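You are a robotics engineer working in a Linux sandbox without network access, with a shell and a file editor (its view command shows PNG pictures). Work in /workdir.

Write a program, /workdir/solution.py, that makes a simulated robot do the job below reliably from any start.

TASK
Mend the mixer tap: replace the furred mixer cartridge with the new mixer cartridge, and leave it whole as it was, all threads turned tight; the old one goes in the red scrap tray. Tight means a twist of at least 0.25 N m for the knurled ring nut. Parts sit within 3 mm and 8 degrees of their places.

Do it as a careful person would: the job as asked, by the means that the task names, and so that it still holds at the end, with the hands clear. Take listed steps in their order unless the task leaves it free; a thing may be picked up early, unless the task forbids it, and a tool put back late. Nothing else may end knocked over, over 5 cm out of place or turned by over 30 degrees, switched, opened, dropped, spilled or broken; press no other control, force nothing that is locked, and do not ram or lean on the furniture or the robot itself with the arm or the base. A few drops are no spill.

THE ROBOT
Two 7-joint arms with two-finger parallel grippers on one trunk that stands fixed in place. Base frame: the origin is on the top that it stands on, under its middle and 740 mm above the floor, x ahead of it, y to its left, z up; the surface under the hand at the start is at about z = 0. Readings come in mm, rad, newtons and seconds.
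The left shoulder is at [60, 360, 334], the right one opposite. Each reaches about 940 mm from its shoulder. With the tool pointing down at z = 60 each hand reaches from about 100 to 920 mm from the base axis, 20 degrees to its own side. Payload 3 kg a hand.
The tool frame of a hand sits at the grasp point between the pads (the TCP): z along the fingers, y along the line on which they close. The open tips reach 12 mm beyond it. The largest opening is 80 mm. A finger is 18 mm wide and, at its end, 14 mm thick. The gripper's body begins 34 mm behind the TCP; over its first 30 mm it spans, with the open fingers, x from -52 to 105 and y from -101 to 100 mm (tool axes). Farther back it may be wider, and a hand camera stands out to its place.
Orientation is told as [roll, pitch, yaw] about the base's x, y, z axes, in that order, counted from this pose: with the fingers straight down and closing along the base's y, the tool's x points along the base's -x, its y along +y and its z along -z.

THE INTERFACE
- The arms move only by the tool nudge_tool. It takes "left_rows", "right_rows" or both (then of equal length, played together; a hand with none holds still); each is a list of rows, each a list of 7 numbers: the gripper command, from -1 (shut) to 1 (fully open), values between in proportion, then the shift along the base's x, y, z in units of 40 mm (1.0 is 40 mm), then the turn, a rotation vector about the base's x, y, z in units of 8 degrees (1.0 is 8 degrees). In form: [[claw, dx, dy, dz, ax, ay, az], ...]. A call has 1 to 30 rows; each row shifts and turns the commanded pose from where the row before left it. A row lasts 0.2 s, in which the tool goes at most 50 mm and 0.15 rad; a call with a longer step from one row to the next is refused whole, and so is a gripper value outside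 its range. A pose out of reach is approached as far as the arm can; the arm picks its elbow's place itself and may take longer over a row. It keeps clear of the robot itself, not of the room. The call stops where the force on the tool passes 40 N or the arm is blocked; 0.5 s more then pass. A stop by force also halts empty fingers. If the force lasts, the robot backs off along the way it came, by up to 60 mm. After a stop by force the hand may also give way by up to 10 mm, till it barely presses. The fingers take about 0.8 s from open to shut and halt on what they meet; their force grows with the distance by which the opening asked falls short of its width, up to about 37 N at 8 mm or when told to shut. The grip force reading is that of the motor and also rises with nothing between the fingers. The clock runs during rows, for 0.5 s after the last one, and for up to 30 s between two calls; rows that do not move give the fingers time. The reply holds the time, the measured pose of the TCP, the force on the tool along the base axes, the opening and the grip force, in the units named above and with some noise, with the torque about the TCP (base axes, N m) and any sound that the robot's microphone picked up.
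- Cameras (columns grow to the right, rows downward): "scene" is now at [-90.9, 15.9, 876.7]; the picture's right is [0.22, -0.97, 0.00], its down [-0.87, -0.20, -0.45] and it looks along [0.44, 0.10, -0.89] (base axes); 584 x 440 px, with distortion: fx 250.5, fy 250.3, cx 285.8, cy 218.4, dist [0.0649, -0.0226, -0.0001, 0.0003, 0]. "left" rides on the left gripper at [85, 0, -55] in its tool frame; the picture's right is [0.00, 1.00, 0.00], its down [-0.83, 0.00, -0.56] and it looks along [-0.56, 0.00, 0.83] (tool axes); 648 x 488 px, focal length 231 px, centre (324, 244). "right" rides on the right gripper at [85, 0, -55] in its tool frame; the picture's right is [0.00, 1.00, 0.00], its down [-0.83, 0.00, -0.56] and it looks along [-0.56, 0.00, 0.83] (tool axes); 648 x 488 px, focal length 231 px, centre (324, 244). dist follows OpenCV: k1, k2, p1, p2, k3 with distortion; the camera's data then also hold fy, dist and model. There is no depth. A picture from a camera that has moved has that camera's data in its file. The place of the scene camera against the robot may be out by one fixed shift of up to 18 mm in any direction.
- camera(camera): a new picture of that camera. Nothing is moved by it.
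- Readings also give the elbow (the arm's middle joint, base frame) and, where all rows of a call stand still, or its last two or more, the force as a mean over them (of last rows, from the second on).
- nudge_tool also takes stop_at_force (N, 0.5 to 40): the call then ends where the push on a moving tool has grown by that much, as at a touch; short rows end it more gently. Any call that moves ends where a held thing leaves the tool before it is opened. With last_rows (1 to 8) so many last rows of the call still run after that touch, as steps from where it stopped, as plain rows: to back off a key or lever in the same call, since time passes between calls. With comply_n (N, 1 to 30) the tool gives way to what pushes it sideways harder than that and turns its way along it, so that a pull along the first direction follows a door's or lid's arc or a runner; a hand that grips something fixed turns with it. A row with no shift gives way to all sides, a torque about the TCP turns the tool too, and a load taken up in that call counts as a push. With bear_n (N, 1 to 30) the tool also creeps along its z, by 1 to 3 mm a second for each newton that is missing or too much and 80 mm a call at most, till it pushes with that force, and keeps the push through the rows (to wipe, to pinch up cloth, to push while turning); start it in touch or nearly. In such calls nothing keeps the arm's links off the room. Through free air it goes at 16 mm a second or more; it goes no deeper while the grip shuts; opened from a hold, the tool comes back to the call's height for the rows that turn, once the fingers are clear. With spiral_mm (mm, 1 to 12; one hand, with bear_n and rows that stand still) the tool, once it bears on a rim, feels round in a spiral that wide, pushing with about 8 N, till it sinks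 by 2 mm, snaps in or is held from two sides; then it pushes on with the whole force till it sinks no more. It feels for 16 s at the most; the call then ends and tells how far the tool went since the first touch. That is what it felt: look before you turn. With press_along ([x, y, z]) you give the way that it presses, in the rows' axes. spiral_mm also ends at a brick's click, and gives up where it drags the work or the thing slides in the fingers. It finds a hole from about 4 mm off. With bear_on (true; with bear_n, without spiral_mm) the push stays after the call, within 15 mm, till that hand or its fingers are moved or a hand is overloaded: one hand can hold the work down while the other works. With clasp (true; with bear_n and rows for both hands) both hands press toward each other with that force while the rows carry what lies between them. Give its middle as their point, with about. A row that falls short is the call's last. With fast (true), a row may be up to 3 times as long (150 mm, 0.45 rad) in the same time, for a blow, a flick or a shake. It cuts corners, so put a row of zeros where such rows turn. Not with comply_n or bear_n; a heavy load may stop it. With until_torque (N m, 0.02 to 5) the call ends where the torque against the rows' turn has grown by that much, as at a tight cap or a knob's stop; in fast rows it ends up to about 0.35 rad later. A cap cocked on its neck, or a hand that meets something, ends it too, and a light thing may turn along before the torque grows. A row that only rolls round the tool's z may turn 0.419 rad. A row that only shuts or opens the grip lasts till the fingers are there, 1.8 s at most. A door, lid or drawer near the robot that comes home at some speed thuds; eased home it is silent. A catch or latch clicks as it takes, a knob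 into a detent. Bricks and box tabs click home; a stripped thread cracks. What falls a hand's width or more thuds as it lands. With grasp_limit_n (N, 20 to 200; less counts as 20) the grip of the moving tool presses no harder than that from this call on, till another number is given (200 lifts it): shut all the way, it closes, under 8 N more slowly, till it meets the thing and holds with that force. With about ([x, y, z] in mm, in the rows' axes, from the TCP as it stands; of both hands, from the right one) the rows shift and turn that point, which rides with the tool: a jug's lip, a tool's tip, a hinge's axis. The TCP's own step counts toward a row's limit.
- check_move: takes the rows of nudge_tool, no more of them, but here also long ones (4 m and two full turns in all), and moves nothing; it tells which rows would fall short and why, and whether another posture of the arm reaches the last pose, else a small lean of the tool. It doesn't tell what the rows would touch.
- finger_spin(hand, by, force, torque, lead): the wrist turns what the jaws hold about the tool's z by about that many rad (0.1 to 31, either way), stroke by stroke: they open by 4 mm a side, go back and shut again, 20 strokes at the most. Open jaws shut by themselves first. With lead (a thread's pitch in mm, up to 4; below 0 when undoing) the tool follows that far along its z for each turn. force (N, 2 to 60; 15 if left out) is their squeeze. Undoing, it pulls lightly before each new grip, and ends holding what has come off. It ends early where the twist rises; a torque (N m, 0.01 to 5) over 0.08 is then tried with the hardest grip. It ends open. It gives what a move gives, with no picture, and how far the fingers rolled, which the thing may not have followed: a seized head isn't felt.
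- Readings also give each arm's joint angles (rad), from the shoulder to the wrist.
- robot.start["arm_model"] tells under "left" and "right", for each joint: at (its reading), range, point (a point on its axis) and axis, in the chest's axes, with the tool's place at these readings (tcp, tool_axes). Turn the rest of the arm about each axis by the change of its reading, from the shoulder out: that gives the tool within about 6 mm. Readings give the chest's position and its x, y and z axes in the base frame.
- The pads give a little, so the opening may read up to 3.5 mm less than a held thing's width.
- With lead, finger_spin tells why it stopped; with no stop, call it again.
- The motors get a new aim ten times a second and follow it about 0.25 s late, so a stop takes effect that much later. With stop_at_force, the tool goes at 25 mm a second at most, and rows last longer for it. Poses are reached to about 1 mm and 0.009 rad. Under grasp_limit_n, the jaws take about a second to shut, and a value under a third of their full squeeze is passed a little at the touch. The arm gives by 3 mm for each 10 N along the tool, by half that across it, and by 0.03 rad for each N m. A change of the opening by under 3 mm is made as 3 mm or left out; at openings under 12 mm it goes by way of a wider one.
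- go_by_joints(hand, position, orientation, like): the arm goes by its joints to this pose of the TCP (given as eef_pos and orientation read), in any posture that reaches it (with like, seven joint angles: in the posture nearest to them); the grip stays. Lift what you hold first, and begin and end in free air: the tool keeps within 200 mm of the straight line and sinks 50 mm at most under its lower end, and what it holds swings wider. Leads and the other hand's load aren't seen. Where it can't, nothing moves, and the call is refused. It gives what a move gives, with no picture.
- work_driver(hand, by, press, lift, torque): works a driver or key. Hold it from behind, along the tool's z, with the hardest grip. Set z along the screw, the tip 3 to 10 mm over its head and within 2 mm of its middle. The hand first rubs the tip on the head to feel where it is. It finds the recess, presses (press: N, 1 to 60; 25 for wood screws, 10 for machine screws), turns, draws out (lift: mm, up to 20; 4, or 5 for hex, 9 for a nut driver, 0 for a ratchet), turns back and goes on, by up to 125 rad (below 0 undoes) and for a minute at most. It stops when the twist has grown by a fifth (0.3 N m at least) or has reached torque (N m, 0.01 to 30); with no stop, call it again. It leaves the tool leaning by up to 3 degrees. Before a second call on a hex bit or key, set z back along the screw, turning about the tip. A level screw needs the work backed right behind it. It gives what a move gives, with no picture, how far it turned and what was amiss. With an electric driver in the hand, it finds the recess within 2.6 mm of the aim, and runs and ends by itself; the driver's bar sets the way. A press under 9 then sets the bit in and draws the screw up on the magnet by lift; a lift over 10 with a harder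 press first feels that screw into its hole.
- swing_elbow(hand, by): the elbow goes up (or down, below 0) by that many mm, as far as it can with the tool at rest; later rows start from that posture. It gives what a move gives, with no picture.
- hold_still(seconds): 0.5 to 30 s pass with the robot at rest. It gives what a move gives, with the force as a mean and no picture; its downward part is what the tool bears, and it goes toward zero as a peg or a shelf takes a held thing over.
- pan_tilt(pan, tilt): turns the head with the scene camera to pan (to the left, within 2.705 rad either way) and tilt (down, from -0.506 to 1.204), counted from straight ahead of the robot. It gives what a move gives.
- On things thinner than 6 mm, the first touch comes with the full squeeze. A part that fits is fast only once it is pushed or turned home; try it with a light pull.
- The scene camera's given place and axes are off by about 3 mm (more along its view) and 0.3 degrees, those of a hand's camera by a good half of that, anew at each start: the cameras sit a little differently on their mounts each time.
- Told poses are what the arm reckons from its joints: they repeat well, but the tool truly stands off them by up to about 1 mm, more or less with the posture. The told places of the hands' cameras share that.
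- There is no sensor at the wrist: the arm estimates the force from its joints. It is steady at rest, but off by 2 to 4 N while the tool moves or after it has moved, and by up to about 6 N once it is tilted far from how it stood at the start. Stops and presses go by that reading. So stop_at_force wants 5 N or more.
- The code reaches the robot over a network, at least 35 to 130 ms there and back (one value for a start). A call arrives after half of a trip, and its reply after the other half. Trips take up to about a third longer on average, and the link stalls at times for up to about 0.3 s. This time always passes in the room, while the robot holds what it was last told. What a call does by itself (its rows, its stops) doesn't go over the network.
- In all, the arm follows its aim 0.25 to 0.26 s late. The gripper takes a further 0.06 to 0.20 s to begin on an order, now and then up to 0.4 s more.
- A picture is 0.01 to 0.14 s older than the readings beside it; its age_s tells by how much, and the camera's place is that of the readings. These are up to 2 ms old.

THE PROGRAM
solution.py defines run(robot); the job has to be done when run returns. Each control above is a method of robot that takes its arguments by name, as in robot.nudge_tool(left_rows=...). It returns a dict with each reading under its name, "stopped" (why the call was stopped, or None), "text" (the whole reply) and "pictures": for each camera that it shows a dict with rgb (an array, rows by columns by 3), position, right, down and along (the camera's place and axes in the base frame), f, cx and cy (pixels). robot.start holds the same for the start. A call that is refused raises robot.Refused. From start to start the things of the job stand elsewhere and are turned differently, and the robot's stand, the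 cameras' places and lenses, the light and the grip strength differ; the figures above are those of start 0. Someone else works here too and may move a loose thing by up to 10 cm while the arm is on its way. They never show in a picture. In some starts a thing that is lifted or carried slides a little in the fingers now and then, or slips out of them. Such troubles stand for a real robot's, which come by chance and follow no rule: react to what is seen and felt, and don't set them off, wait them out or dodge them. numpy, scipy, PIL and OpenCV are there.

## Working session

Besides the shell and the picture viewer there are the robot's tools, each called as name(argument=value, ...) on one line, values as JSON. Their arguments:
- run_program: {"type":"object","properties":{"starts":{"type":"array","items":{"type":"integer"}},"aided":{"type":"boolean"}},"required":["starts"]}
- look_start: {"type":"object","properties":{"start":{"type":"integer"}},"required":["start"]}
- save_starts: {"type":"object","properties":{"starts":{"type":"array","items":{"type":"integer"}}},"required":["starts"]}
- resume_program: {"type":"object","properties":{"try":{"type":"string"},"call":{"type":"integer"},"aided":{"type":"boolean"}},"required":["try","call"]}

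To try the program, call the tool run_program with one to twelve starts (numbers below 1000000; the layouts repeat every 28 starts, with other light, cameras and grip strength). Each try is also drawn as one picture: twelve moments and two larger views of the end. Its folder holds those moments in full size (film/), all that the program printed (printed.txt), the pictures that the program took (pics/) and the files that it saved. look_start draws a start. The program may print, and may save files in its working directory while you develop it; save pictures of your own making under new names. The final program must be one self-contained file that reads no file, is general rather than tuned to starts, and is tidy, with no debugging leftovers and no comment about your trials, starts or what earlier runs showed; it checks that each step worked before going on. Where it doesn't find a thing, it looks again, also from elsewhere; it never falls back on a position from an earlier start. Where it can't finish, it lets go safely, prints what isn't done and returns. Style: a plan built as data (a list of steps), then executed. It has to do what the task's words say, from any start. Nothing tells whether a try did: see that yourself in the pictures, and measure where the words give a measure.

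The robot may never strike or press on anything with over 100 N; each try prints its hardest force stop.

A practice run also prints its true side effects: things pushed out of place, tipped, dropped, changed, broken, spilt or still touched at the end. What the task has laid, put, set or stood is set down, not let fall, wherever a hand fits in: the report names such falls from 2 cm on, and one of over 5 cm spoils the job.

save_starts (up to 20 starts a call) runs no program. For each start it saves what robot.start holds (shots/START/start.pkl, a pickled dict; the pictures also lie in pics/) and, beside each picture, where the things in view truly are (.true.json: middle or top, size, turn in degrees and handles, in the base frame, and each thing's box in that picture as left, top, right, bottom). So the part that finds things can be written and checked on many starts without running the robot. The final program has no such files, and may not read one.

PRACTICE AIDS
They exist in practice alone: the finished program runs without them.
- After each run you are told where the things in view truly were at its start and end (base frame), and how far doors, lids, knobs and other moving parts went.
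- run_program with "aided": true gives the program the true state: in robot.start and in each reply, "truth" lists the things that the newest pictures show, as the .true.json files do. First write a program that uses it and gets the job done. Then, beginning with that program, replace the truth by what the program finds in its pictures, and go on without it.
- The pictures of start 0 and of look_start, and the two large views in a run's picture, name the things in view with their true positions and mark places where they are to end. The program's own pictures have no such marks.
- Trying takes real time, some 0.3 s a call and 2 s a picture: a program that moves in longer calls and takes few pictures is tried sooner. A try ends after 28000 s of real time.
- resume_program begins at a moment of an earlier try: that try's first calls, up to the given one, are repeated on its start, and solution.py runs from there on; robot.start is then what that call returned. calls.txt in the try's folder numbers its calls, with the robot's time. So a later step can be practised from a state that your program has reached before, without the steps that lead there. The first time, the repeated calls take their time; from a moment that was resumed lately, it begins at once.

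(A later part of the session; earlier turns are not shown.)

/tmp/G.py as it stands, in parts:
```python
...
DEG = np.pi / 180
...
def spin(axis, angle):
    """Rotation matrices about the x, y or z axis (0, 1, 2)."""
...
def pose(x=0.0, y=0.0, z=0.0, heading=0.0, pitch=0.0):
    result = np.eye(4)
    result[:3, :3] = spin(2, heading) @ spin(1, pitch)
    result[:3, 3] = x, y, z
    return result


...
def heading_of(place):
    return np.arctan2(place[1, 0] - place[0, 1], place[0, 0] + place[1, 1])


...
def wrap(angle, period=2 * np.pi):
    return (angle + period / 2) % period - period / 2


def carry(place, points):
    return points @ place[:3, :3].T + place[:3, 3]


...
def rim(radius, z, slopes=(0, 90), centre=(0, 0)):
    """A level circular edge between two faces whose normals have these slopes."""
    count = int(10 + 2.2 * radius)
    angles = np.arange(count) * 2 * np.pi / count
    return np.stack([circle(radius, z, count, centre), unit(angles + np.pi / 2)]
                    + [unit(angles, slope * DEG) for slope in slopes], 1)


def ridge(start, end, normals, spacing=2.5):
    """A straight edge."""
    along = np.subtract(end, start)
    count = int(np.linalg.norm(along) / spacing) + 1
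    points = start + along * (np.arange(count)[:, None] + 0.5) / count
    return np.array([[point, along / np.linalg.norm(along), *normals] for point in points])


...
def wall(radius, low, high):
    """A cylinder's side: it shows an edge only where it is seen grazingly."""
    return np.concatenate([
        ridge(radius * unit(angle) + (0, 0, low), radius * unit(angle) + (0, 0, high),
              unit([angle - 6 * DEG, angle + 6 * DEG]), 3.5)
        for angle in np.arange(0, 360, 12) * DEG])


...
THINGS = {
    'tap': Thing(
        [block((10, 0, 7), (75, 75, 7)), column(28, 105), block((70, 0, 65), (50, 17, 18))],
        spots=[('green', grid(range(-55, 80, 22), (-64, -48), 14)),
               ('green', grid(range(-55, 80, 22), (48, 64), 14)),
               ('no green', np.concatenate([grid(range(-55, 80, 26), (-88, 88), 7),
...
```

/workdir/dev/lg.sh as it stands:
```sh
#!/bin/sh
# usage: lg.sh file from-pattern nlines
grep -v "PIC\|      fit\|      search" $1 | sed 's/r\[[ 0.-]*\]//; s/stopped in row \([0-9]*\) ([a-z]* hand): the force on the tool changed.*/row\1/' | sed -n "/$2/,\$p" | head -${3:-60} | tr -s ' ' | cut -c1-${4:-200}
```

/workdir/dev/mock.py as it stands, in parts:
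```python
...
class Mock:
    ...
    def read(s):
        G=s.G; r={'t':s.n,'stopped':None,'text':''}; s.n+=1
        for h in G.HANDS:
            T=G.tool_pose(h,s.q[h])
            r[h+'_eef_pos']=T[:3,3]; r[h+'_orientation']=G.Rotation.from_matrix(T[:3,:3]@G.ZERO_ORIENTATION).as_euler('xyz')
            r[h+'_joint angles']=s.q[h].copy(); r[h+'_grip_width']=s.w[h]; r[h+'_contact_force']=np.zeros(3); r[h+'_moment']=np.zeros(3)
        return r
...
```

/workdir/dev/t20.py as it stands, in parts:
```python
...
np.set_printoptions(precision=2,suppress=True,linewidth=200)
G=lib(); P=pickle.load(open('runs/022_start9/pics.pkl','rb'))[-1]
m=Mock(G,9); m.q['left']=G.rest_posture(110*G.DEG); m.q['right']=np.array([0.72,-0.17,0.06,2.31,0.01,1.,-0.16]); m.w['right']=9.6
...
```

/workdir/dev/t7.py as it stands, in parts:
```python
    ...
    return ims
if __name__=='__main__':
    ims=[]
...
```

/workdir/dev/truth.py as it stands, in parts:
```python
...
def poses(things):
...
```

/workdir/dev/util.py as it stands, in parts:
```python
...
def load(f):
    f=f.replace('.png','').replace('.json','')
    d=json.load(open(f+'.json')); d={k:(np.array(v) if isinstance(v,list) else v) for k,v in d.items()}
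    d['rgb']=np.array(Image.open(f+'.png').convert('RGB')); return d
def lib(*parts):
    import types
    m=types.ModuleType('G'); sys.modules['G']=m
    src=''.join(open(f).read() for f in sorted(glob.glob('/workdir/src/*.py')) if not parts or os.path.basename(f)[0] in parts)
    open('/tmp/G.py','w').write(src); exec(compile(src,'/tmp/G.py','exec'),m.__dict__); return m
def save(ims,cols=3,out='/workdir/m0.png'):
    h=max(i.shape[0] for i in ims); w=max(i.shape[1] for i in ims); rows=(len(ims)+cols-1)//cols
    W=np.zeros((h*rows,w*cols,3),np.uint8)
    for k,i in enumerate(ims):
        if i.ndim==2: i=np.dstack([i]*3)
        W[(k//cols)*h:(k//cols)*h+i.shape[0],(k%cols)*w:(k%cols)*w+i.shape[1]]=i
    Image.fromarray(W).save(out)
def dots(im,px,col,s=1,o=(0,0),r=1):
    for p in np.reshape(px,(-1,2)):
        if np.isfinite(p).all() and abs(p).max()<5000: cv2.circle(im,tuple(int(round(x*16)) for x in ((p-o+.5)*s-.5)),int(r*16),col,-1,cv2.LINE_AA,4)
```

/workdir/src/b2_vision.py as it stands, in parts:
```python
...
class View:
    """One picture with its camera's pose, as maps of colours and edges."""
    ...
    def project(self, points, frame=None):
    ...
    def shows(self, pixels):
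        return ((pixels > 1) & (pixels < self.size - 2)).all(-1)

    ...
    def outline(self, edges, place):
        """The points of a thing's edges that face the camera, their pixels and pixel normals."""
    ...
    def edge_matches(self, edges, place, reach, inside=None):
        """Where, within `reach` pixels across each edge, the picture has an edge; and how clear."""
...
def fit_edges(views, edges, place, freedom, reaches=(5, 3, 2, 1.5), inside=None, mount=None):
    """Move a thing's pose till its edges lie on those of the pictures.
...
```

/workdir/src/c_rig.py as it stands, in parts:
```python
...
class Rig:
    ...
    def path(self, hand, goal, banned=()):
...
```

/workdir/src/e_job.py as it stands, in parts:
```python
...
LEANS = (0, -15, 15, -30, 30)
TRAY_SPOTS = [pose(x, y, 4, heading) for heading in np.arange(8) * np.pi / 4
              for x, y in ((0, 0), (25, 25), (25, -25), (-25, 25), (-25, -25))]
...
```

run_program(starts=[9,0,12,20], aided=true)

```text
start 9: the program ran to its end; ended at 819 s after 475 calls; force stops 0; side effects: none; picture: runs/023_start9/film.png
truly, at the start (base frame, mm): mixer tap middle [202.0, 72.0, 53.0], turned -109.0 degrees; new mixer cartridge middle [259.0, 291.0, 44.0], turned -79.0 degrees; tap lever middle [201.0, 73.0, 150.0], turned -109.0 degrees; chrome shroud middle [228.0, 64.0, 109.0], turned -109.0 degrees; red scrap tray top [268.0, -136.0, 4.0], turned -94.0 degrees; leaflet middle [467.0, 129.0, 133.0], turned -93.0 degrees; grey spares tray middle [261.0, 291.0, 6.0], turned -79.0 degrees
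truly, at the end (base frame, mm): mixer tap middle [202.0, 72.0, 53.0], turned -109.0 degrees; tap lever middle [202.0, 73.0, 150.0], turned -112.0 degrees; chrome shroud middle [228.0, 62.0, 109.0], turned -108.0 degrees; furred mixer cartridge middle [288.0, -105.0, 44.0], turned -140.0 degrees; red scrap tray top [268.0, -136.0, 4.0], turned -94.0 degrees

start 0: the program ran to its end; ended at 397 s after 215 calls; force stops 0; side effects: none; picture: runs/023_start0/film.png
truly, at the start (base frame, mm): mixer tap middle [133.0, 153.0, 53.0], turned -75.0 degrees; tap lever middle [133.0, 153.0, 150.0], turned -75.0 degrees; chrome shroud middle [160.0, 160.0, 109.0], turned -75.0 degrees; red scrap tray top [223.0, -54.0, 4.0], turned -92.0 degrees; leaflet middle [451.0, 178.0, 133.0], turned -85.0 degrees; red scrap tray middle [223.0, -54.0, 15.0], turned -92.0 degrees; grey spares tray middle [211.0, 414.0, 6.0], turned -89.0 degrees
truly, at the end (base frame, mm): mixer tap middle [133.0, 153.0, 53.0], turned -75.0 degrees; new mixer cartridge middle [210.0, 414.0, 44.0], turned -89.0 degrees; stop ring middle [280.0, 269.0, 5.0], turned 150.0 degrees; chrome shroud middle [300.0, 90.0, 16.0], turned -60.0 degrees; furred mixer cartridge middle [215.0, -64.0, 44.0], turned -90.0 degrees; red scrap tray top [223.0, -54.0, 4.0], turned -92.0 degrees; grey spares tray middle [211.0, 414.0, 6.0], turned -89.0 degrees; leaflet middle [451.0, 178.0, 133.0], turned -85.0 degrees
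Could not find the lug of the new cartridge: the lug of the new cartridge is not to be seen.

start 12: the program ran to its end; ended at 780 s after 465 calls; force stops 0; side effects: mixer lever is still touched; picture: runs/023_start12/film.png
truly, at the start (base frame, mm): mixer tap middle [141.0, 129.0, 53.0], turned -88.0 degrees; new mixer cartridge middle [267.0, 320.0, 44.0], turned -75.0 degrees; tap lever middle [141.0, 129.0, 150.0], turned -88.0 degrees; chrome shroud middle [169.0, 130.0, 109.0], turned -88.0 degrees; red scrap tray top [279.0, -105.0, 4.0], turned -93.0 degrees; leaflet middle [477.0, 88.0, 133.0], turned -85.0 degrees; grey spares tray middle [268.0, 321.0, 6.0], turned -75.0 degrees
truly, at the end (base frame, mm): mixer tap middle [142.0, 128.0, 53.0], turned -88.0 degrees; new mixer cartridge middle [168.0, 129.0, 114.0], turned -89.0 degrees; stop ring middle [169.0, 129.0, 132.0], turned -89.0 degrees; tap lever middle [142.0, 126.0, 165.0], turned -83.0 degrees; knurled ring nut middle [170.0, 129.0, 108.0], turned -76.0 degrees; chrome shroud middle [170.0, 129.0, 109.0], turned -88.0 degrees; furred mixer cartridge middle [286.0, -105.0, 44.0], turned -136.0 degrees; grey spares tray middle [268.0, 321.0, 6.0], turned -75.0 degrees; red scrap tray middle [280.0, -104.0, 15.0], turned -93.0 degrees; leaflet middle [477.0, 88.0, 133.0], turned -85.0 degrees
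Could not put the lever on: the lever does not go on.

start 20: the program ran to its end; ended at 458 s after 212 calls; force stops 0; side effects: none; picture: runs/023_start20/film.png
truly, at the start (base frame, mm): mixer tap middle [200.0, 135.0, 53.0], turned -97.0 degrees; new mixer cartridge middle [268.0, 361.0, 44.0], turned -59.0 degrees; tap lever middle [200.0, 135.0, 150.0], turned -97.0 degrees; chrome shroud middle [228.0, 131.0, 109.0], turned -97.0 degrees; red scrap tray top [234.0, -51.0, 4.0], turned -84.0 degrees; leaflet middle [464.0, 125.0, 133.0], turned -89.0 degrees; grey spares tray middle [270.0, 362.0, 6.0], turned -59.0 degrees
truly, at the end (base frame, mm): mixer tap middle [200.0, 134.0, 53.0], turned -97.0 degrees; new mixer cartridge middle [268.0, 361.0, 44.0], turned -59.0 degrees; chrome shroud middle [299.0, 250.0, 16.0], turned -116.0 degrees; furred mixer cartridge middle [234.0, -50.0, 44.0], turned -86.0 degrees; red scrap tray top [234.0, -51.0, 4.0], turned -84.0 degrees; grey spares tray middle [270.0, 362.0, 6.0], turned -59.0 degrees; leaflet middle [464.0, 125.0, 133.0], turned -89.0 degrees; red scrap tray middle [234.0, -51.0, 15.0], turned -84.0 degrees
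Could not put the new cartridge in: the new cartridge has been moved.
```

```bash
cd /workdir && dev/lg.sh runs/023_start12/log.txt ">> put_on lever" 30 210; echo; dev/lg.sh runs/023_start20/log.txt "find the lug" 40 160 | grep -v "^#.*go_by"; echo; dev/lg.sh runs/023_start0/log.txt "find the lug" 40 160 | grep -v "^#"
```

```text
>> put_on lever
#451 go_by r -> t766.1 p[299.6 188.1 189.5] o[ 0. -0.29 -15.87] F[-1.3 1.3 -3.8] M-0.09 w47.7 q[ 1.16 0.32 -0. 2.03 -0.01 0.79 1.44] 
#452 go_by r -> t768.0 p[169. 128.1 214.9] o[ 0.11 -0.11 46.58] F[ 0.2 1. -3.4] M-0.06 w47.7 q[ 1.38 0.02 -0.03 2.37 0. 0.74 0.54] 
 approach right side 45 lean 0 merit 33 at [169.0 128.4 132.0 h-178.3 t0.0] 0.2s
 sight_held in hand [ 0.26 0.01 19.54] ERR lever: -1.1 -1.0 0.4 -3.8 tilt 0 0.2s
 sight [168.8 128.0 0.0 h-178.3 t0.0] moved 0.5 ERR tap: -0.7 -1.0 0.0 -0.3 tilt 0 0.5s
 sight_stem STEM ERR new cartridge: -0.7 -1.0 -0.0 2.2 tilt 0 0.1s
#454 nudge r g0 d[ 0. 0. -36.36] n10 stop_at_force=9 -> t771.4 p[168.8 128.4 179.1] o[ 0.11 -0.11 46.47] F[-0.1 0.3 -3.1] M0.04 w47.7 
 sight_held in hand [ 0.12 0.21 19.5 ] ERR lever: -1.4 -0.4 0.6 -4.1 tilt 0 0.2s
 sight [168.8 128.2 0.0 h-178.3 t0.0] moved 0.3 ERR tap: -0.7 -0.7 0.0 -0.3 tilt 0 0.1s
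#456 nudge r g0 d[ 0.09 -0.17 -0.36] r[ 0.05 -0.09 3.23] n1 -> t772.5 p[168.7 128.4 178.7] o[ 0.11 -0.17 49.79] F[ 0.9 1.1 -1.7] M0.1 w47.7 
#457 nudge r g0 d[ 0.15 -0.17 -0.12] r[ 0.03 -0.07 -0.06] n1 -> t773.3 p[168.8 128.4 178.6] o[ 0.11 -0.17 49.79] F[ 0.8 1.3 -1.6] M0.1 w47.7 
#458 nudge r g0 d[ 0. 0. -30.1] n8 stop_at_force=7.0 -> t774.9 p[169.1 128.6 167.1] o[ 0.11 -0.29 49.79] F[ 0.2 0. -1. ] M0.02 w47.7 STOP row5
#459 nudge r g0 d[ 0. 0. -18.6] n5 stop_at_force=7.0 -> t775.9 p[169.1 128.5 167.1] o[ 0.29 -0.52 49.68] F[ 0.1 0.5 -0.2] M0.05 w47.7 STOP row2
#460 nudge r g0 d[ 0.01 0.05 -1.5 ] n1 -> t776.6 p[169.1 128.4 167.1] o[ 0.4 -0.69 49.68] F[0. 2.3 1.2] M0.03 w47.7 
#461 nudge r g0 d[ 0. 0.23 -1.5 ] n1 -> t777.4 p[169.1 128.5 167. ] o[ 0.29 -0.57 49.73] F[-0.4 -1.4 4.3] M0.02 w47.7 
#462 nudge r g0 d[-0.04 -0.14 -1.14] n1 -> t778.2 p[169.1 128.5 167. ] o[ 0.29 -0.69 49.73] F[-0.9 -0.4 8.3] M0.0 w47.7 
#463 nudge r g0 d[-0.09 -0.04 -0.6 ] n1 -> t779.0 p[169.1 128.5 167. ] o[ 0.4 -0.74 49.68] F[-0.7 -0.5 8.1] M0.0 w47.7 
#464 nudge r g0 d[-0.07 -0.05 -0.6 ] n1 -> t779.7 p[169.1 128.5 167. ] o[ 0.4 -0.74 49.68] F[-0.9 -1.4 10.5] M-0.01 w47.7 
FAILED Failure('the lever does not go on') ['install:1431', 'put_on:1355']

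===== find the lug of the new cartridge
 approach right side -45 lean 0 merit 71 at [259.5 352.4 4.0 h0.0 t0.0] 0.3s
 sight [271.6 361.4 4.2 h34.5 t0.0] moved 51.2 ERR new cartridge: 2.3 -0.3 0.2 3.5 tilt 0 0.8s
 approach right side 45 lean 0 merit 69 at [271.6 361.4 4.2 h34.5 t0.0] 0.1s
 sight [271.1 362.4 5.1 h30.3 t0.0] moved 5.4 ERR new cartridge: 1.8 0.6 1.1 -0.7 tilt 0 0.8s
 approach right side 30 lean 0 merit 49 at [271.1 362.4 5.1 h30.3 t0.0] 0.1s
 sight [271.3 362.6 5.9 h35.6 t0.0] moved 5.9 ERR new cartridge: 2.0 0.9 1.9 4.6 tilt 0 0.8s
===== put the new cartridge in
>> pick_up new cartridge
 approach right side 180 lean 0 merit 39 at [271.3 362.6 5.9 h-144.4 t0.0] 0.1s
 sight [271.8 362.2 6.1 h-142.5 t0.0] moved 2.7 ERR new cartridge: 2.5 0.4 2.1 6.5 tilt 0 0.8s
#210 nudge r g34 d[ 0. 0. -77.87] n20 stop_at_force=9 -> t457.7 p[271. 363.2 105.4] o[ 0. 0. -144.27] F[0.9 0. 3.7] M0.03 w33.6 
 sight [270.8 362.2 4.2 h-148.1 t0.0] moved 6.8 ERR new cartridge: 1.6 0.5 0.2 0.9 tilt 0 0.2s
FAILED Failure('the new cartridge has been moved') ['install:1430', 'fetch:1325', 'pick_up:1243', 'line_up:1213']

===== find the lug of the new cartridge
 approach right side -45 lean 20 merit 32 at [207.8 403.2 4.0 h0.0 t0.0] 0.3s
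 sight [210.7 413.1 3.4 h0.6 t0.0] moved 10.9 ERR new cartridge: -0.8 -1.0 -0.6 -0.4 tilt 0 0.8s
 approach right side 150 lean 20 merit -22 at [210.7 413.1 3.4 h0.6 t0.0] 2.3s
 sight [211.7 414.2 4.1 h-0.6 t0.0] moved 2.7 ERR new cartridge: 0.2 0.2 0.1 -1.6 tilt 0 0.7s
 approach right side 150 lean 20 merit -2 at [211.7 414.2 4.1 h-0.6 t0.0] 0.0s
```

```bash
cd /workdir && cat > dev/pv.py <<'E'
"""usage: pv.py run_dir name call_numbers... : crops round a thing with the believed outline."""
import sys; sys.path.insert(0,'/workdir/dev')
from util import *
def records(run):
    P=pickle.load(open(f'{run}/pics.pkl','rb'))
    fs=[f for f in sorted(glob.glob(f'{run}/pics/*.png'),key=lambda f:int(os.path.basename(f).split('_')[0])) if not os.path.basename(f).startswith('000')]
    for p,f in zip(P,fs): p['file']=f
    return P
if __name__=='__main__':
    G=lib(); run=sys.argv[1]; name=sys.argv[2]; P=records(run); ims=[]
    half=int(os.environ.get('H',60)); S=int(os.environ.get('S',4)); out=int(os.environ.get('O',1))
    for a in sys.argv[3:]:
        p=P[int(a)] if int(a)<0 else [p for p in P if p['n']>=int(a)][0]
        d=load(p['file']); v=G.View(d,p['mount']); T=G.THINGS[name]
        pl=p['tool']@p['in_hand'] if p['held']==name else p['at'][name]
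        c=np.clip(v.project(G.carry(pl,np.array([[0,0,getattr(T,'top',20)/2]])))[0].astype(int),half,v.size-half)
        o=c-half; im=cv2.resize(d['rgb'][o[1]:o[1]+2*half,o[0]:o[0]+2*half],None,fx=S,fy=S,interpolation=cv2.INTER_CUBIC)
        if out and T.edges is not None: dots(im,v.outline(T.edges,pl)[1],(255,0,0),S,o,1)
        im=np.ascontiguousarray(im[::-1,::-1]); cv2.putText(im,str(p['n']),(4,16),0,.6,(255,255,0),2); ims.append(im)
    save(ims,int(os.environ.get('C',4)))
E
python3 dev/pv.py runs/023_start20 "new cartridge" -5 -4 -3 -2; cp m0.png m1.png; H=120 S=2 python3 dev/pv.py runs/023_start12 lever -5 -4 -3 -2; dev/lg.sh runs/023_start12/log.txt "put the lever" 16 160 | grep -v "^#"; grep "ERR lever\|STEM" runs/023_start9/log.txt | cut -c1-150
```

```text
===== put the lever on
>> pick_up lever
 approach right side 45 lean 0 merit 25 at [300.0 190.0 0.0 h120.0 t0.0] 0.1s
 sight [300.7 189.2 -0.1 h119.5 t0.0] moved 1.5 ERR lever: -1.1 -1.0 -0.1 -2.5 tilt 0 4.0s
 sight [300.5 189.5 0.5 h119.1 t0.0] moved 0.8 ERR lever: -1.3 -0.7 0.5 -2.9 tilt 0 0.2s
>> put_on lever
    sight_held in hand [ 0.13  0.2  16.75] ERR lever: -0.7 -0.1 0.3 -1.6 tilt 2 0.2s
    sight_stem STEM ERR new cartridge: -0.1 0.0 -0.0 -0.1 tilt 0 0.1s
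    sight [460.0 -169.8 0.2 h32.1 t0.0] moved 2.5 ERR lever: 0.0 -0.3 0.2 1.1 tilt 0 3.7s
    sight [460.1 -170.6 0.7 h31.4 t0.0] moved 1.6 ERR lever: 0.1 -1.2 0.7 0.4 tilt 0 0.2s
    sight_held in hand [-0.4  -0.3  19.29] ERR lever: -0.1 0.5 0.8 2.5 tilt 0 0.1s
    sight_stem STEM ERR new cartridge: 0.4 0.7 -0.0 0.4 tilt 0 0.1s
    sight_held in hand [-0.31 -0.25 19.2 ] ERR lever: 0.4 0.3 1.1 2.5 tilt 0 0.2s
```

View /workdir/m1.png

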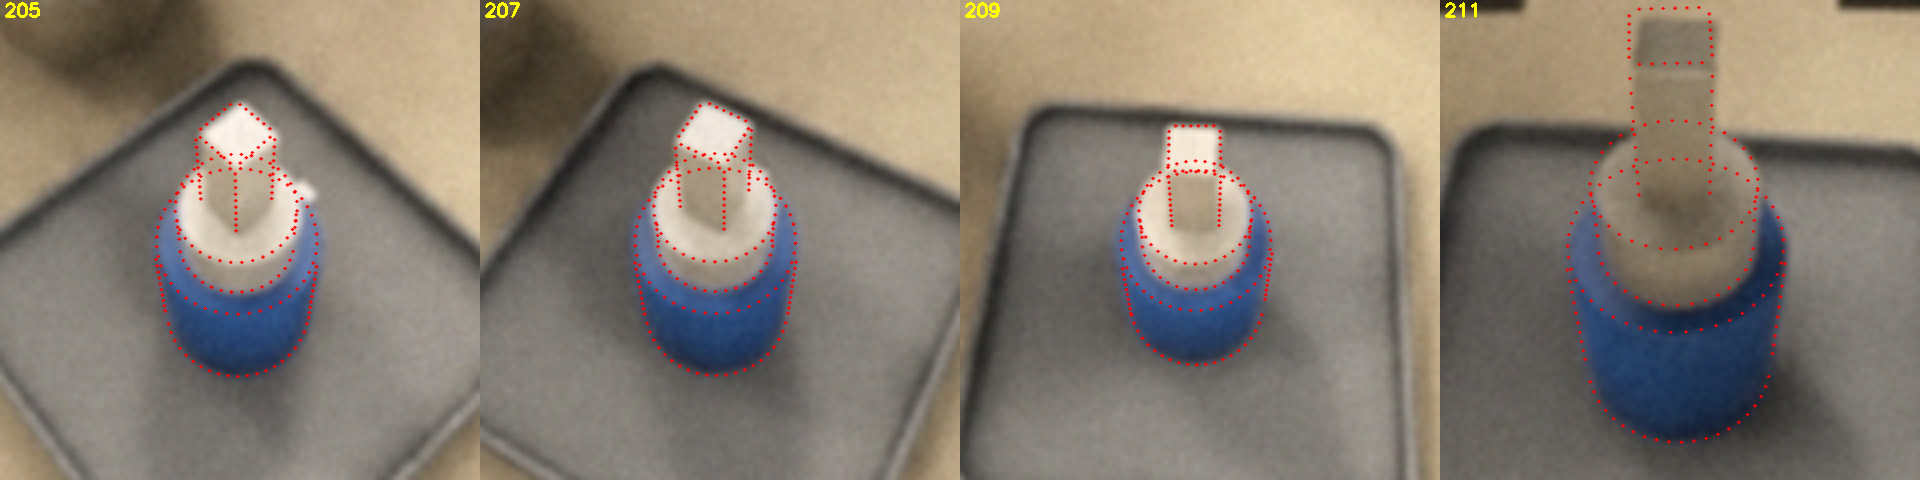

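View /workdir/m0.png

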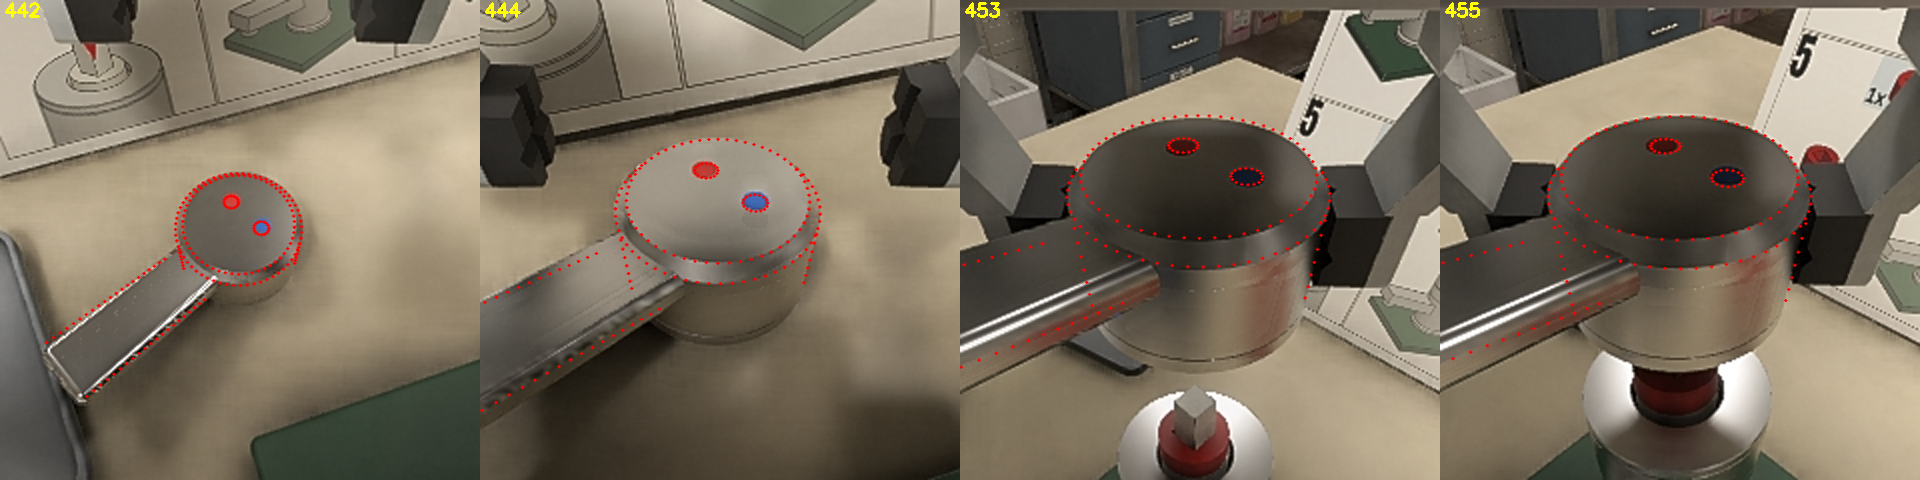

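```bash
cd /workdir && cat > dev/t21.py <<'E'
import sys; sys.path.insert(0,'/workdir/dev')
from util import *; from pv import records; from truth import poses
G=lib(); DEG=G.DEG
np.set_printoptions(precision=2,suppress=True,linewidth=200)
def bar(hw,ht,r,slope,z0,tip):
    E=[]
    for a in np.arange(7.5,360,15)*DEG:
        y=np.sign(np.cos(a))*(hw-r)+r*np.cos(a); z=np.sign(np.sin(a))*(ht-r)+r*np.sin(a)
        E.append(G.ridge((26,y,z),(tip-r,y,z),[(0,np.cos(b),np.sin(b)) for b in (a-7.5*DEG,a+7.5*DEG)]))
        if np.cos(a)>0: E.append(G.ridge((tip-r+r*np.cos(a),r-hw,z),(tip-r+r*np.cos(a),hw-r,z),[(np.cos(b),0,np.sin(b)) for b in (a-7.5*DEG,a+7.5*DEG)]))
    E=np.concatenate(E)@G.spin(1,-slope*DEG).T; E[:,0,2]+=z0; return E
hub=[G.rim(21,27.8,(45,90)),G.rim(24,24.8,(0,45)),G.wall(24,2,23),G.rim(23.8,0.3,(0,-90))]+[G.rim(2.8,27.8,centre=(-4,y)) for y in (-8,8)]
D=[]
for run in ['023_start9','023_start12','023_start0','023_start20','022_start9','022_start0']:
    for p in records('runs/'+run):
        if p['cam']=='scene' or np.allclose(p['mount'],np.eye(4)): continue
        t=poses(p['truth']).get('lever')
        if t is None: continue
        v=G.View(load(p['file']),p['mount'])
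        pl=p['tool']@p['in_hand'] if p['held']=='lever' else p['at'].get('lever')
        if pl is None: continue
        pl=G.pose(*pl[:3,3],t[3]); d=np.linalg.norm(v.frame[:3,3]-pl[:3,3])
        if d<230 and v.shows(v.project(G.carry(pl,np.array([[0,0,20.],[50,0,25]])))).all() and t[4]==0:
            pl=G.fit_edges([v],np.concatenate(hub),pl,(2,2,2,0,0,0))[0]; D.append((v,pl,d,run,p['n']))
print(len(D))
def score(x):
    s=[]
    for v,pl,d,*_ in D:
        E=bar(*x); pts,found,n,clear=v.edge_matches(E,pl,2.5)
        miss=((v.project(G.carry(pl,pts))-found)*n).sum(1)
        s.append(np.mean(clear*np.exp(-(miss/1.0)**2)))
    return np.mean(s)
x=np.array([11,4,2.5,12,11,80.]); st=np.array([.8,.8,.8,1,1,1.5]); best=score(x)
for it in range(14):
    imp=False
    for d in list(np.eye(6))+[np.array([0,0,0,1,-.9,0]),np.array([0,1,0,0,-.8,0])]:
        for sg in (1,-1):
            y=x+sg*d*st; s=score(y)
            if s>best: x,best,imp=y,s,True
    if not imp: st/=2
print(x,best)
E=np.concatenate(hub+[bar(*x)]); ims=[]
for v,pl,d,run,n in D:
    r=G.fit_edges([v],E,pl@G.pose(heading=3*DEG),(2,2,2,0,0,.1)); r0=G.fit_edges([v],G.THINGS['lever'].edges,pl@G.pose(heading=3*DEG),(2,2,2,0,0,.1))
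    print(run,n,int(d),*[f'{G.wrap(G.heading_of(a[0])-G.heading_of(pl))/DEG:.1f} q{a[2]:.2f}' for a in (r,r0)],end=' | ')
    if d<140:
        im=np.ascontiguousarray((np.exp(v.light)/np.exp(v.light).max()*255).astype(np.uint8)); c=np.clip(v.project(G.carry(pl,np.array([[35,0,20.]])))[0].astype(int),120,v.size-120); o=c-120
        im=cv2.resize(im[o[1]:o[1]+240,o[0]:o[0]+240],None,fx=2,fy=2); dots(im,v.outline(E,r[0])[1],(255,0,0),2,o,1); ims.append(np.ascontiguousarray(im[::-1,::-1]))
save(ims[::max(1,len(ims)//4)][:4],4)
E
time python3 dev/t21.py
```

```text
10
[10.95  4.02  2.4  14.06 11.57 81.5 ] 0.24534742152359756
023_start9 367 212 3.6 q0.69 6.8 q0.65 | 023_start9 403 210 2.1 q0.49 1.4 q0.51 | 023_start9 439 200 2.7 q0.76 1.1 q0.79 | 023_start9 441 133 0.0 q0.75 0.4 q0.79 | 023_start9 453 111 3.8 q0.75 2.5 q0.74 | 023_start9 455 112 3.3 q0.75 3.9 q0.74 | 023_start12 442 199 -0.1 q0.71 -0.1 q0.81 | 023_start12 444 130 2.7 q0.61 0.4 q0.74 | 023_start12 453 110 1.9 q0.62 1.4 q0.74 | 023_start12 455 109 3.4 q0.56 1.3 q0.72 | 
real	0m37.364s
user	0m28.805s
sys	0m8.626s
```

View /workdir/m0.png

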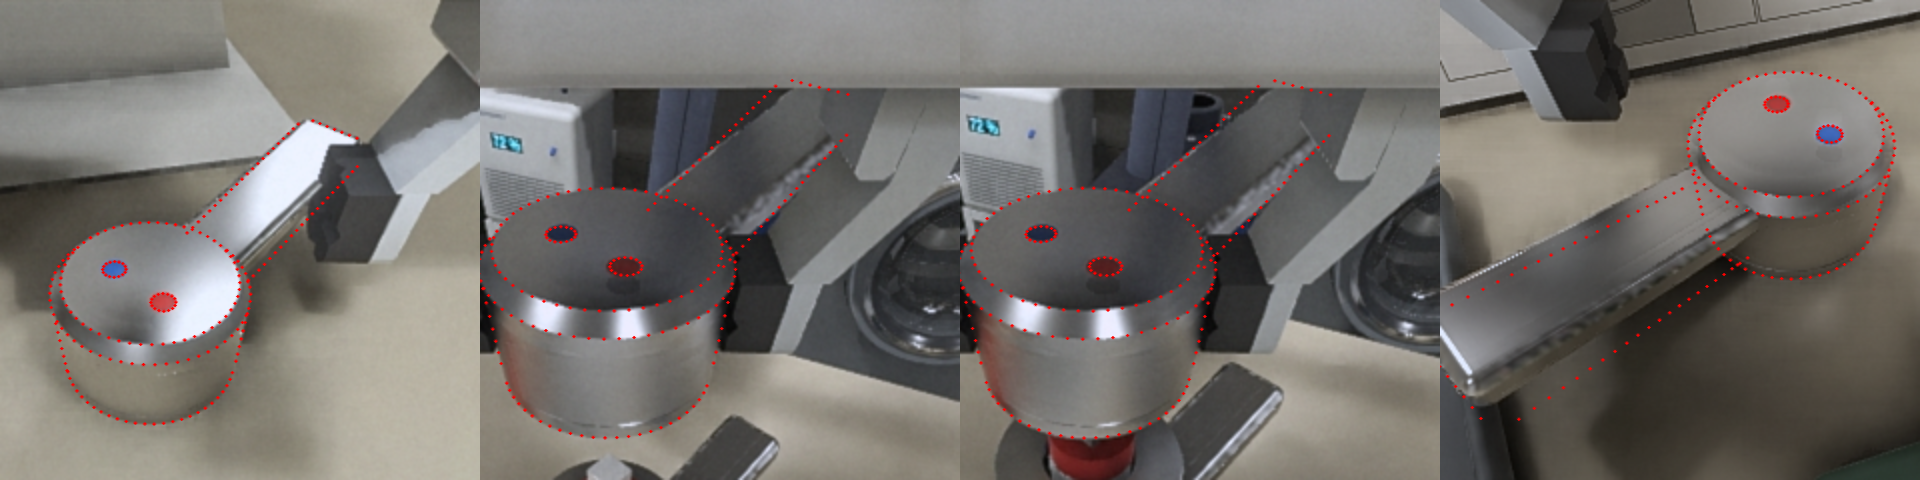

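```bash
cd /workdir && python3 - <<'E'
import pickle
P=pickle.load(open('runs/023_start12/pics.pkl','rb'))
for p in P:
    for t in p['truth']:
        if t['name']=='tap lever' and p['n'] in (444,455,P[2]['n']): print({k:v for k,v in t.items() if k!='box'})
E
python3 - <<'E'
s=open('/workdir/dev/t21.py').read()
s=s.replace("x=np.array([11,4,2.5,12,11,80.]);","x=max((np.array([11,ht,1.5,sl,zt-ht-30*np.tan(sl*DEG),80.]) for ht in (2.5,4) for sl in (4,7,10,13) for zt in (22,23.5,25,26.5)),key=score); print(x,score(x));")
s=s.replace("range(14)","range(8)")
open('/workdir/dev/t21.py','w').write(s)
E
time python3 dev/t21.py
```

```text
{'name': 'tap lever', 'centre': [141.0, 129.0, 150.0], 'size': [48.0, 104.0, 36.0], 'yaw': -88.0, 'tilt': 3, 'foot_top_z': [130.0, 170.0]}
{'name': 'tap lever', 'centre': [287.0, 214.0, 18.0], 'size': [48.0, 104.0, 36.0], 'yaw': -148.0, 'tilt': 0, 'foot_top_z': [0.0, 36.0]}
{'name': 'tap lever', 'centre': [142.0, 127.0, 177.0], 'size': [48.0, 104.0, 36.0], 'yaw': -86.0, 'tilt': 0, 'foot_top_z': [159.0, 195.0]}
10
[11.    2.5   1.5  10.   18.71 80.  ] 0.35759966207958993
[10.8   3.3   1.7  10.   18.06 80.  ] 0.49541223030165166
023_start9 367 212 -0.4 q0.76 6.8 q0.65 | 023_start9 403 210 1.6 q0.50 1.4 q0.51 | 023_start9 439 200 2.4 q0.76 1.1 q0.79 | 023_start9 441 133 2.7 q0.71 0.4 q0.79 | 023_start9 453 111 0.3 q0.83 2.5 q0.74 | 023_start9 455 112 0.3 q0.83 3.9 q0.74 | 023_start12 442 199 1.0 q0.72 -0.1 q0.81 | 023_start12 444 130 0.1 q0.77 0.4 q0.74 | 023_start12 453 110 0.1 q0.85 1.4 q0.74 | 023_start12 455 109 0.1 q0.86 1.3 q0.72 | 
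real	0m30.093s
user	0m23.653s
sys	0m6.635s
```

View /workdir/m0.png

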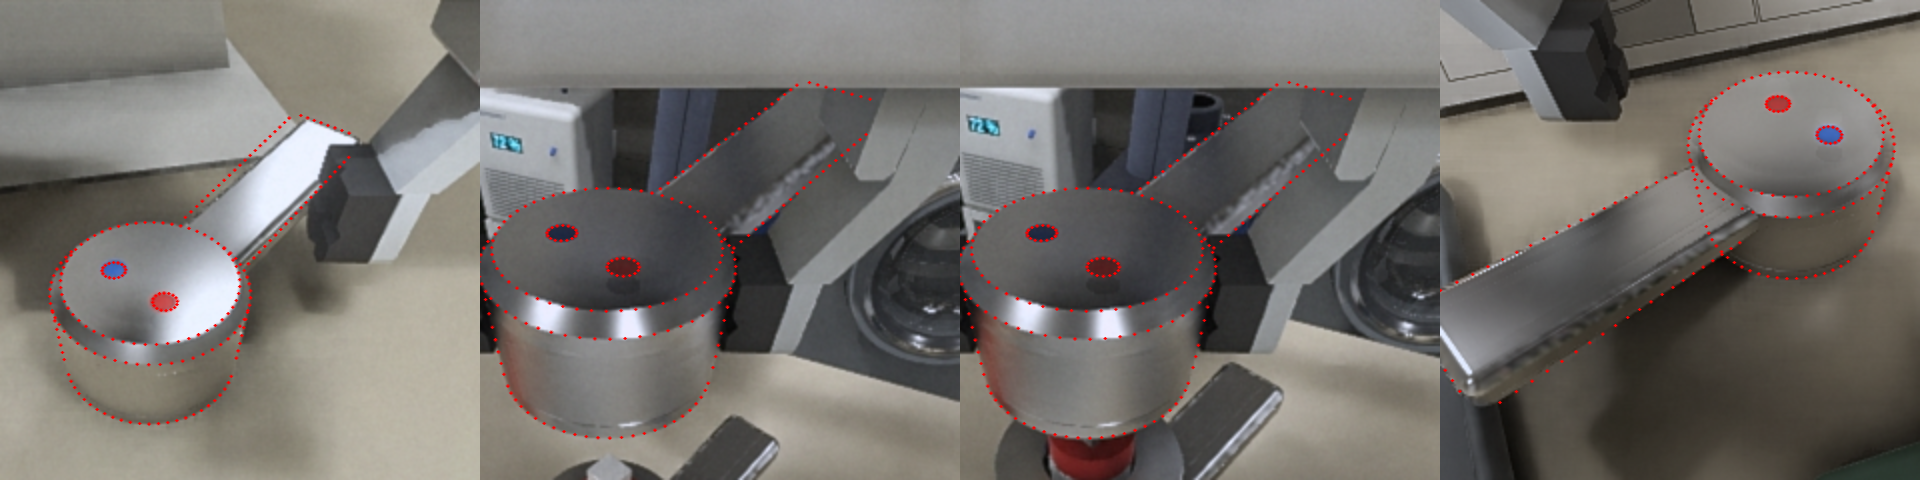

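```bash
cd /workdir && for r in 023_start9 023_start12; do awk '/>> put_on/{p=1} /pick_up|=====/{p=0} p' runs/$r/log.txt | grep -v "PIC\|search\|go_by\|approach" | awk '/>> put_on/{print; n=0; next} /sight_held/{h=$0; next} /check_on_tap/{c=1;next} /   fit/{f=$0; next} /  sight/{next} /STOP|snap|heard/{if(h){print h; h=""}; print; n=1; next} n{last=$0; k++} /g[1-9]/&&n{print prev; n=0} {prev=$0} END{}' | sed 's/r\[[ 0.-]*\]//; s/stopped in row.*//; s/nudge r //; s/stop_at_force=[0-9.]*//; s/o\[[^]]*\]//' | tr -s ' ' | cut -c1-130; done; grep -A6 "check_on_tap" runs/023_start9/log.txt runs/023_start12/log.txt | grep " fit" | awk 'NR%2==0' | cut -d- -f2- | cut -c1-130
```

```text
>> put_on new cartridge
 sight_held in hand [ 0.23 -0.11 67.24] ERR new cartridge: 0.4 -0.2 -0.1 -0.3 tilt 0 0.1s
#219 g0 d[ 0. 0. -37.86] n10 -> t430.0 p[227.9 63.7 142.6] F[-1.3 0.2 0.9] M0.03 w9.6 STOP 
#220 g0 d[ 0. 0. -3.36] n1 -> t431.1 p[227.9 63.7 142.6] F[-0.1 0. 1.3] M0.03 w9.6 STOP 
#225 g0 d[-0.09 -0.05 -0.6 ] n1 -> t434.9 p[227.7 63.6 142.5] F[ 1.4 -1.6 7.5] M0.03 w9.6 
>> put_on nut
 sight_held in hand [-0.1 -0.39 19.08] ERR nut: 1.2 1.0 1.5 0.0 tilt 0 0.1s
#253 g0 d[ 0. 0. -18.12] n5 -> t480.3 p[229.1 62.7 123.7] F[-1.4 -1.2 0.9] M-0.13 w48.1 STOP 
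#254 g0 d[ 0. 0. -3.82] n1 -> t481.3 p[229.1 62.7 123.7] F[-1.3 -0.3 0.7] M-0.11 w48.1 STOP 
#257 g0 d[-0.19 -0.11 -0.6 ] n1 -> t483.6 p[229.1 62.7 123.7] F[ 0.8 -1.9 5.4] M-0.07 w48.1 
>> put_on shroud
 sight_held in hand [ 1.13 -0.03 29.1 ] ERR shroud: 0.7 -1.5 0.7 0.0 tilt 0 0.1s
#382 g0 d[ 0. 0. -32.3] n9 -> t695.4 p[227. 63.7 145.4] F[-0.1 -1.1 1.1] M-0.07 w54.9 STOP 
#383 g0 d[ 0. 0. -26.3] n7 -> t697.5 p[227.5 63. 124.7] F[ 0.8 -0.9 2.4] M-0.02 w54.6 STOP 
#384 g0 d[ 0. 0. -5.6] n2 -> t698.5 p[227.5 63. 124.7] F[0.7 0.5 1.7] M-0.06 w54.6 STOP 
#390 g0 d[ 0.06 -0.21 -1.5 ] n1 -> t703.1 p[227.9 62.4 122.3] F[-2.3 -4.4 16.9] M-0.04 w54.6 heard: snap 
#393 g0 d[ 0.01 -0.37 -0.6 ] n1 -> t705.4 p[227.9 62.4 122. ] F[ 0. -3.8 22.8] M-0.05 w54.6 
>> put_on ring
 sight_held in hand [-0.33 0.38 13. ] ERR ring: -0.6 -0.2 0.4 -0.1 tilt 0 0.1s
#421 g0 d[ 0. 0. -35.11] n9 -> t747.2 p[227.5 62.4 140.3] F[1. 0. 0.4] M-0.05 w22.9 STOP 
#422 g0 d[ 0. 0. -3.31] n1 -> t748.3 p[227.5 62.4 140.3] F[0.3 0.4 1.7] M-0.02 w22.9 STOP 
#430 g0 d[ 0.01 -0.09 -0.6 ] n1 -> t754.5 p[227.6 62.4 140.2] F[-2.9 -1.9 22.6] M0.0 w22.9 
>> put_on lever
 sight_held in hand [-0.31 -0.25 19.2 ] ERR lever: 0.4 0.3 1.1 2.5 tilt 0 0.2s
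#460 g0 d[ 0. 0. -30.2] n8 -> t798.8 p[228.3 63.1 152.7] F[-1. -0.4 0.8] M-0.06 w47.6 STOP 
#461 g0 d[ 0. 0. -4.5] n2 -> t800.0 p[228.3 63.1 152.7] F[-0.4 0. 1. ] M-0.07 w47.6 STOP 
#466 g0 d[-0.12 -0.03 -0.6 ] n1 -> t803.8 p[228.3 63.1 152.6] F[-1.6 -1.1 10.4] M-0.07 w47.6 
>> put_on new cartridge
 sight_held in hand [ 0.44 0.5 66.82] ERR new cartridge: -0.4 -0.8 0.1 0.7 tilt 0 0.1s
#211 g0 d[ 0. 0. -38.18] n10 -> t414.1 p[169.4 129.6 141.7] F[1. 0. 0.7] M0.09 w9.7 STOP 
#212 g0 d[ 0. 0. -2.88] n1 -> t415.2 p[169.4 129.7 141.7] F[ 0.9 -0.2 1. ] M0.08 w9.7 STOP 
#216 g0 d[ 0.09 0.09 -0.6 ] n1 -> t418.2 p[169.4 129.9 141.6] F[ 1.1 -1.1 7.2] M0.06 w9.7 
>> put_on nut
 sight_held in hand [ 0.47 0.69 18.51] ERR nut: -1.3 -1.7 0.5 0.0 tilt 0 0.1s
#243 g0 d[ 0. 0. -18.89] n5 -> t456.7 p[169.2 129.9 124.8] F[ 1. 0.7 -0.4] M-0.07 w48.6 STOP 
#244 g0 d[ 0. 0. -5.49] n2 -> t457.7 p[168.9 129.8 122.7] F[ 0.6 0. -0.4] M0.06 w48.6 STOP 
#245 g0 d[ 0. 0. -3.39] n1 -> t458.8 p[169. 130.1 122.7] F[-0.2 0. 0.1] M0.01 w48.6 STOP 
#248 g0 d[-0.02 -0.09 -0.6 ] n1 -> t461.0 p[169. 130.2 122.7] F[-0.5 -2.2 4.9] M0.01 w48.6 
>> put_on shroud
 sight_held in hand [-0.3 0.17 29.36] ERR shroud: 0.5 -0.2 1.0 0.0 tilt 0 0.1s
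#382 g0 d[ 0. 0. -32.24] n9 -> t675.5 p[169.6 129.1 124.2] F[ 0.5 0.6 -0.5] M0.0 w55.1 STOP 
#383 g0 d[ 0. 0. -4.84] n2 -> t676.6 p[169.6 129.1 124.2] F[ 1.7 0.8 -1. ] M0.01 w55.1 STOP 
#389 g0 d[ 0.02 -0.12 -1.5 ] n1 -> t681.1 p[170.3 129.3 122.8] F[-0.1 -2.9 16.1] M0.08 w55.1 heard: snap 
#396 g0 d[-0.13 -0.08 -0.6 ] n1 -> t686.5 p[170.3 129.7 120.4] F[-1.8 -1.8 22.3] M0.13 w55.1 
>> put_on ring
 sight_held in hand [ 1.09 0.51 13.24] ERR ring: -0.5 -1.5 0.1 -0.0 tilt 0 0.1s
#423 g0 d[ 0. 0. -34.66] n9 -> t728.7 p[169.8 129.6 140.6] F[-1.6 0. -0.6] M0.02 w22.9 STOP 
#424 g0 d[ 0. 0. -3.36] n1 -> t729.6 p[169.7 129.6 140.6] F[-1.4 -0.1 -0.7] M0.0 w22.9 STOP 
#435 g0 d[-0.05 0.02 -0.6 ] n1 -> t738.0 p[169. 129.8 139.3] F[-0.6 0.2 22.6] M0.03 w22.9 
>> put_on lever
 sight_held in hand [ 0.12 0.21 19.5 ] ERR lever: -1.4 -0.4 0.6 -4.1 tilt 0 0.2s
#458 g0 d[ 0. 0. -30.1] n8 -> t774.9 p[169.1 128.6 167.1] F[ 0.2 0. -1. ] M0.02 w47.7 STOP 
#459 g0 d[ 0. 0. -18.6] n5 -> t775.9 p[169.1 128.5 167.1] F[ 0.1 0.5 -0.2] M0.05 w47.7 STOP 
      fit [227.9 63.4 75.0 h160.9 t0.0] -> [228.0 63.5 75.3 h161.0 t0.0] q0.65 
      fit [228.1 62.6 103.8 h160.6 t0.0] -> [228.8 62.9 104.4 h160.5 t0.0] q0.75 
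      fit [227.8 62.9 99.0 h160.6 t0.0] -> [227.6 64.5 101.0 h162.2 t0.0] q0.74 
      fit [227.8 62.4 93.0 h160.6 t0.0] -> [228.3 61.4 94.2 h160.4 t0.0] q0.65 
      fit [227.7 62.2 127.0 h159.9 t0.0] -> [227.6 62.0 128.1 h160.1 t0.0] q0.66 
      fit [227.9 62.7 132.0 h160.3 t0.0] -> [227.4 63.1 133.5 h159.5 t0.0] q0.81 
      fit [168.4 129.4 75.0 h-177.6 t0.0] -> [169.0 129.8 74.7 h-177.7 t0.0] q0.70 
      fit [168.6 129.3 103.8 h-177.6 t0.0] -> [168.7 128.4 105.2 h-179.6 t0.0] q0.76 
      fit [169.0 128.0 99.0 h-178.3 t0.0] -> [169.9 127.0 100.8 h-177.8 t0.0] q0.78 
      fit [169.2 128.4 93.0 h-178.2 t0.0] -> [169.8 128.8 93.8 h-180.0 t0.0] q0.79 
      fit [169.0 128.4 127.0 h-178.3 t0.0] -> [168.9 128.5 127.3 h-177.3 t0.0] q0.75 
```

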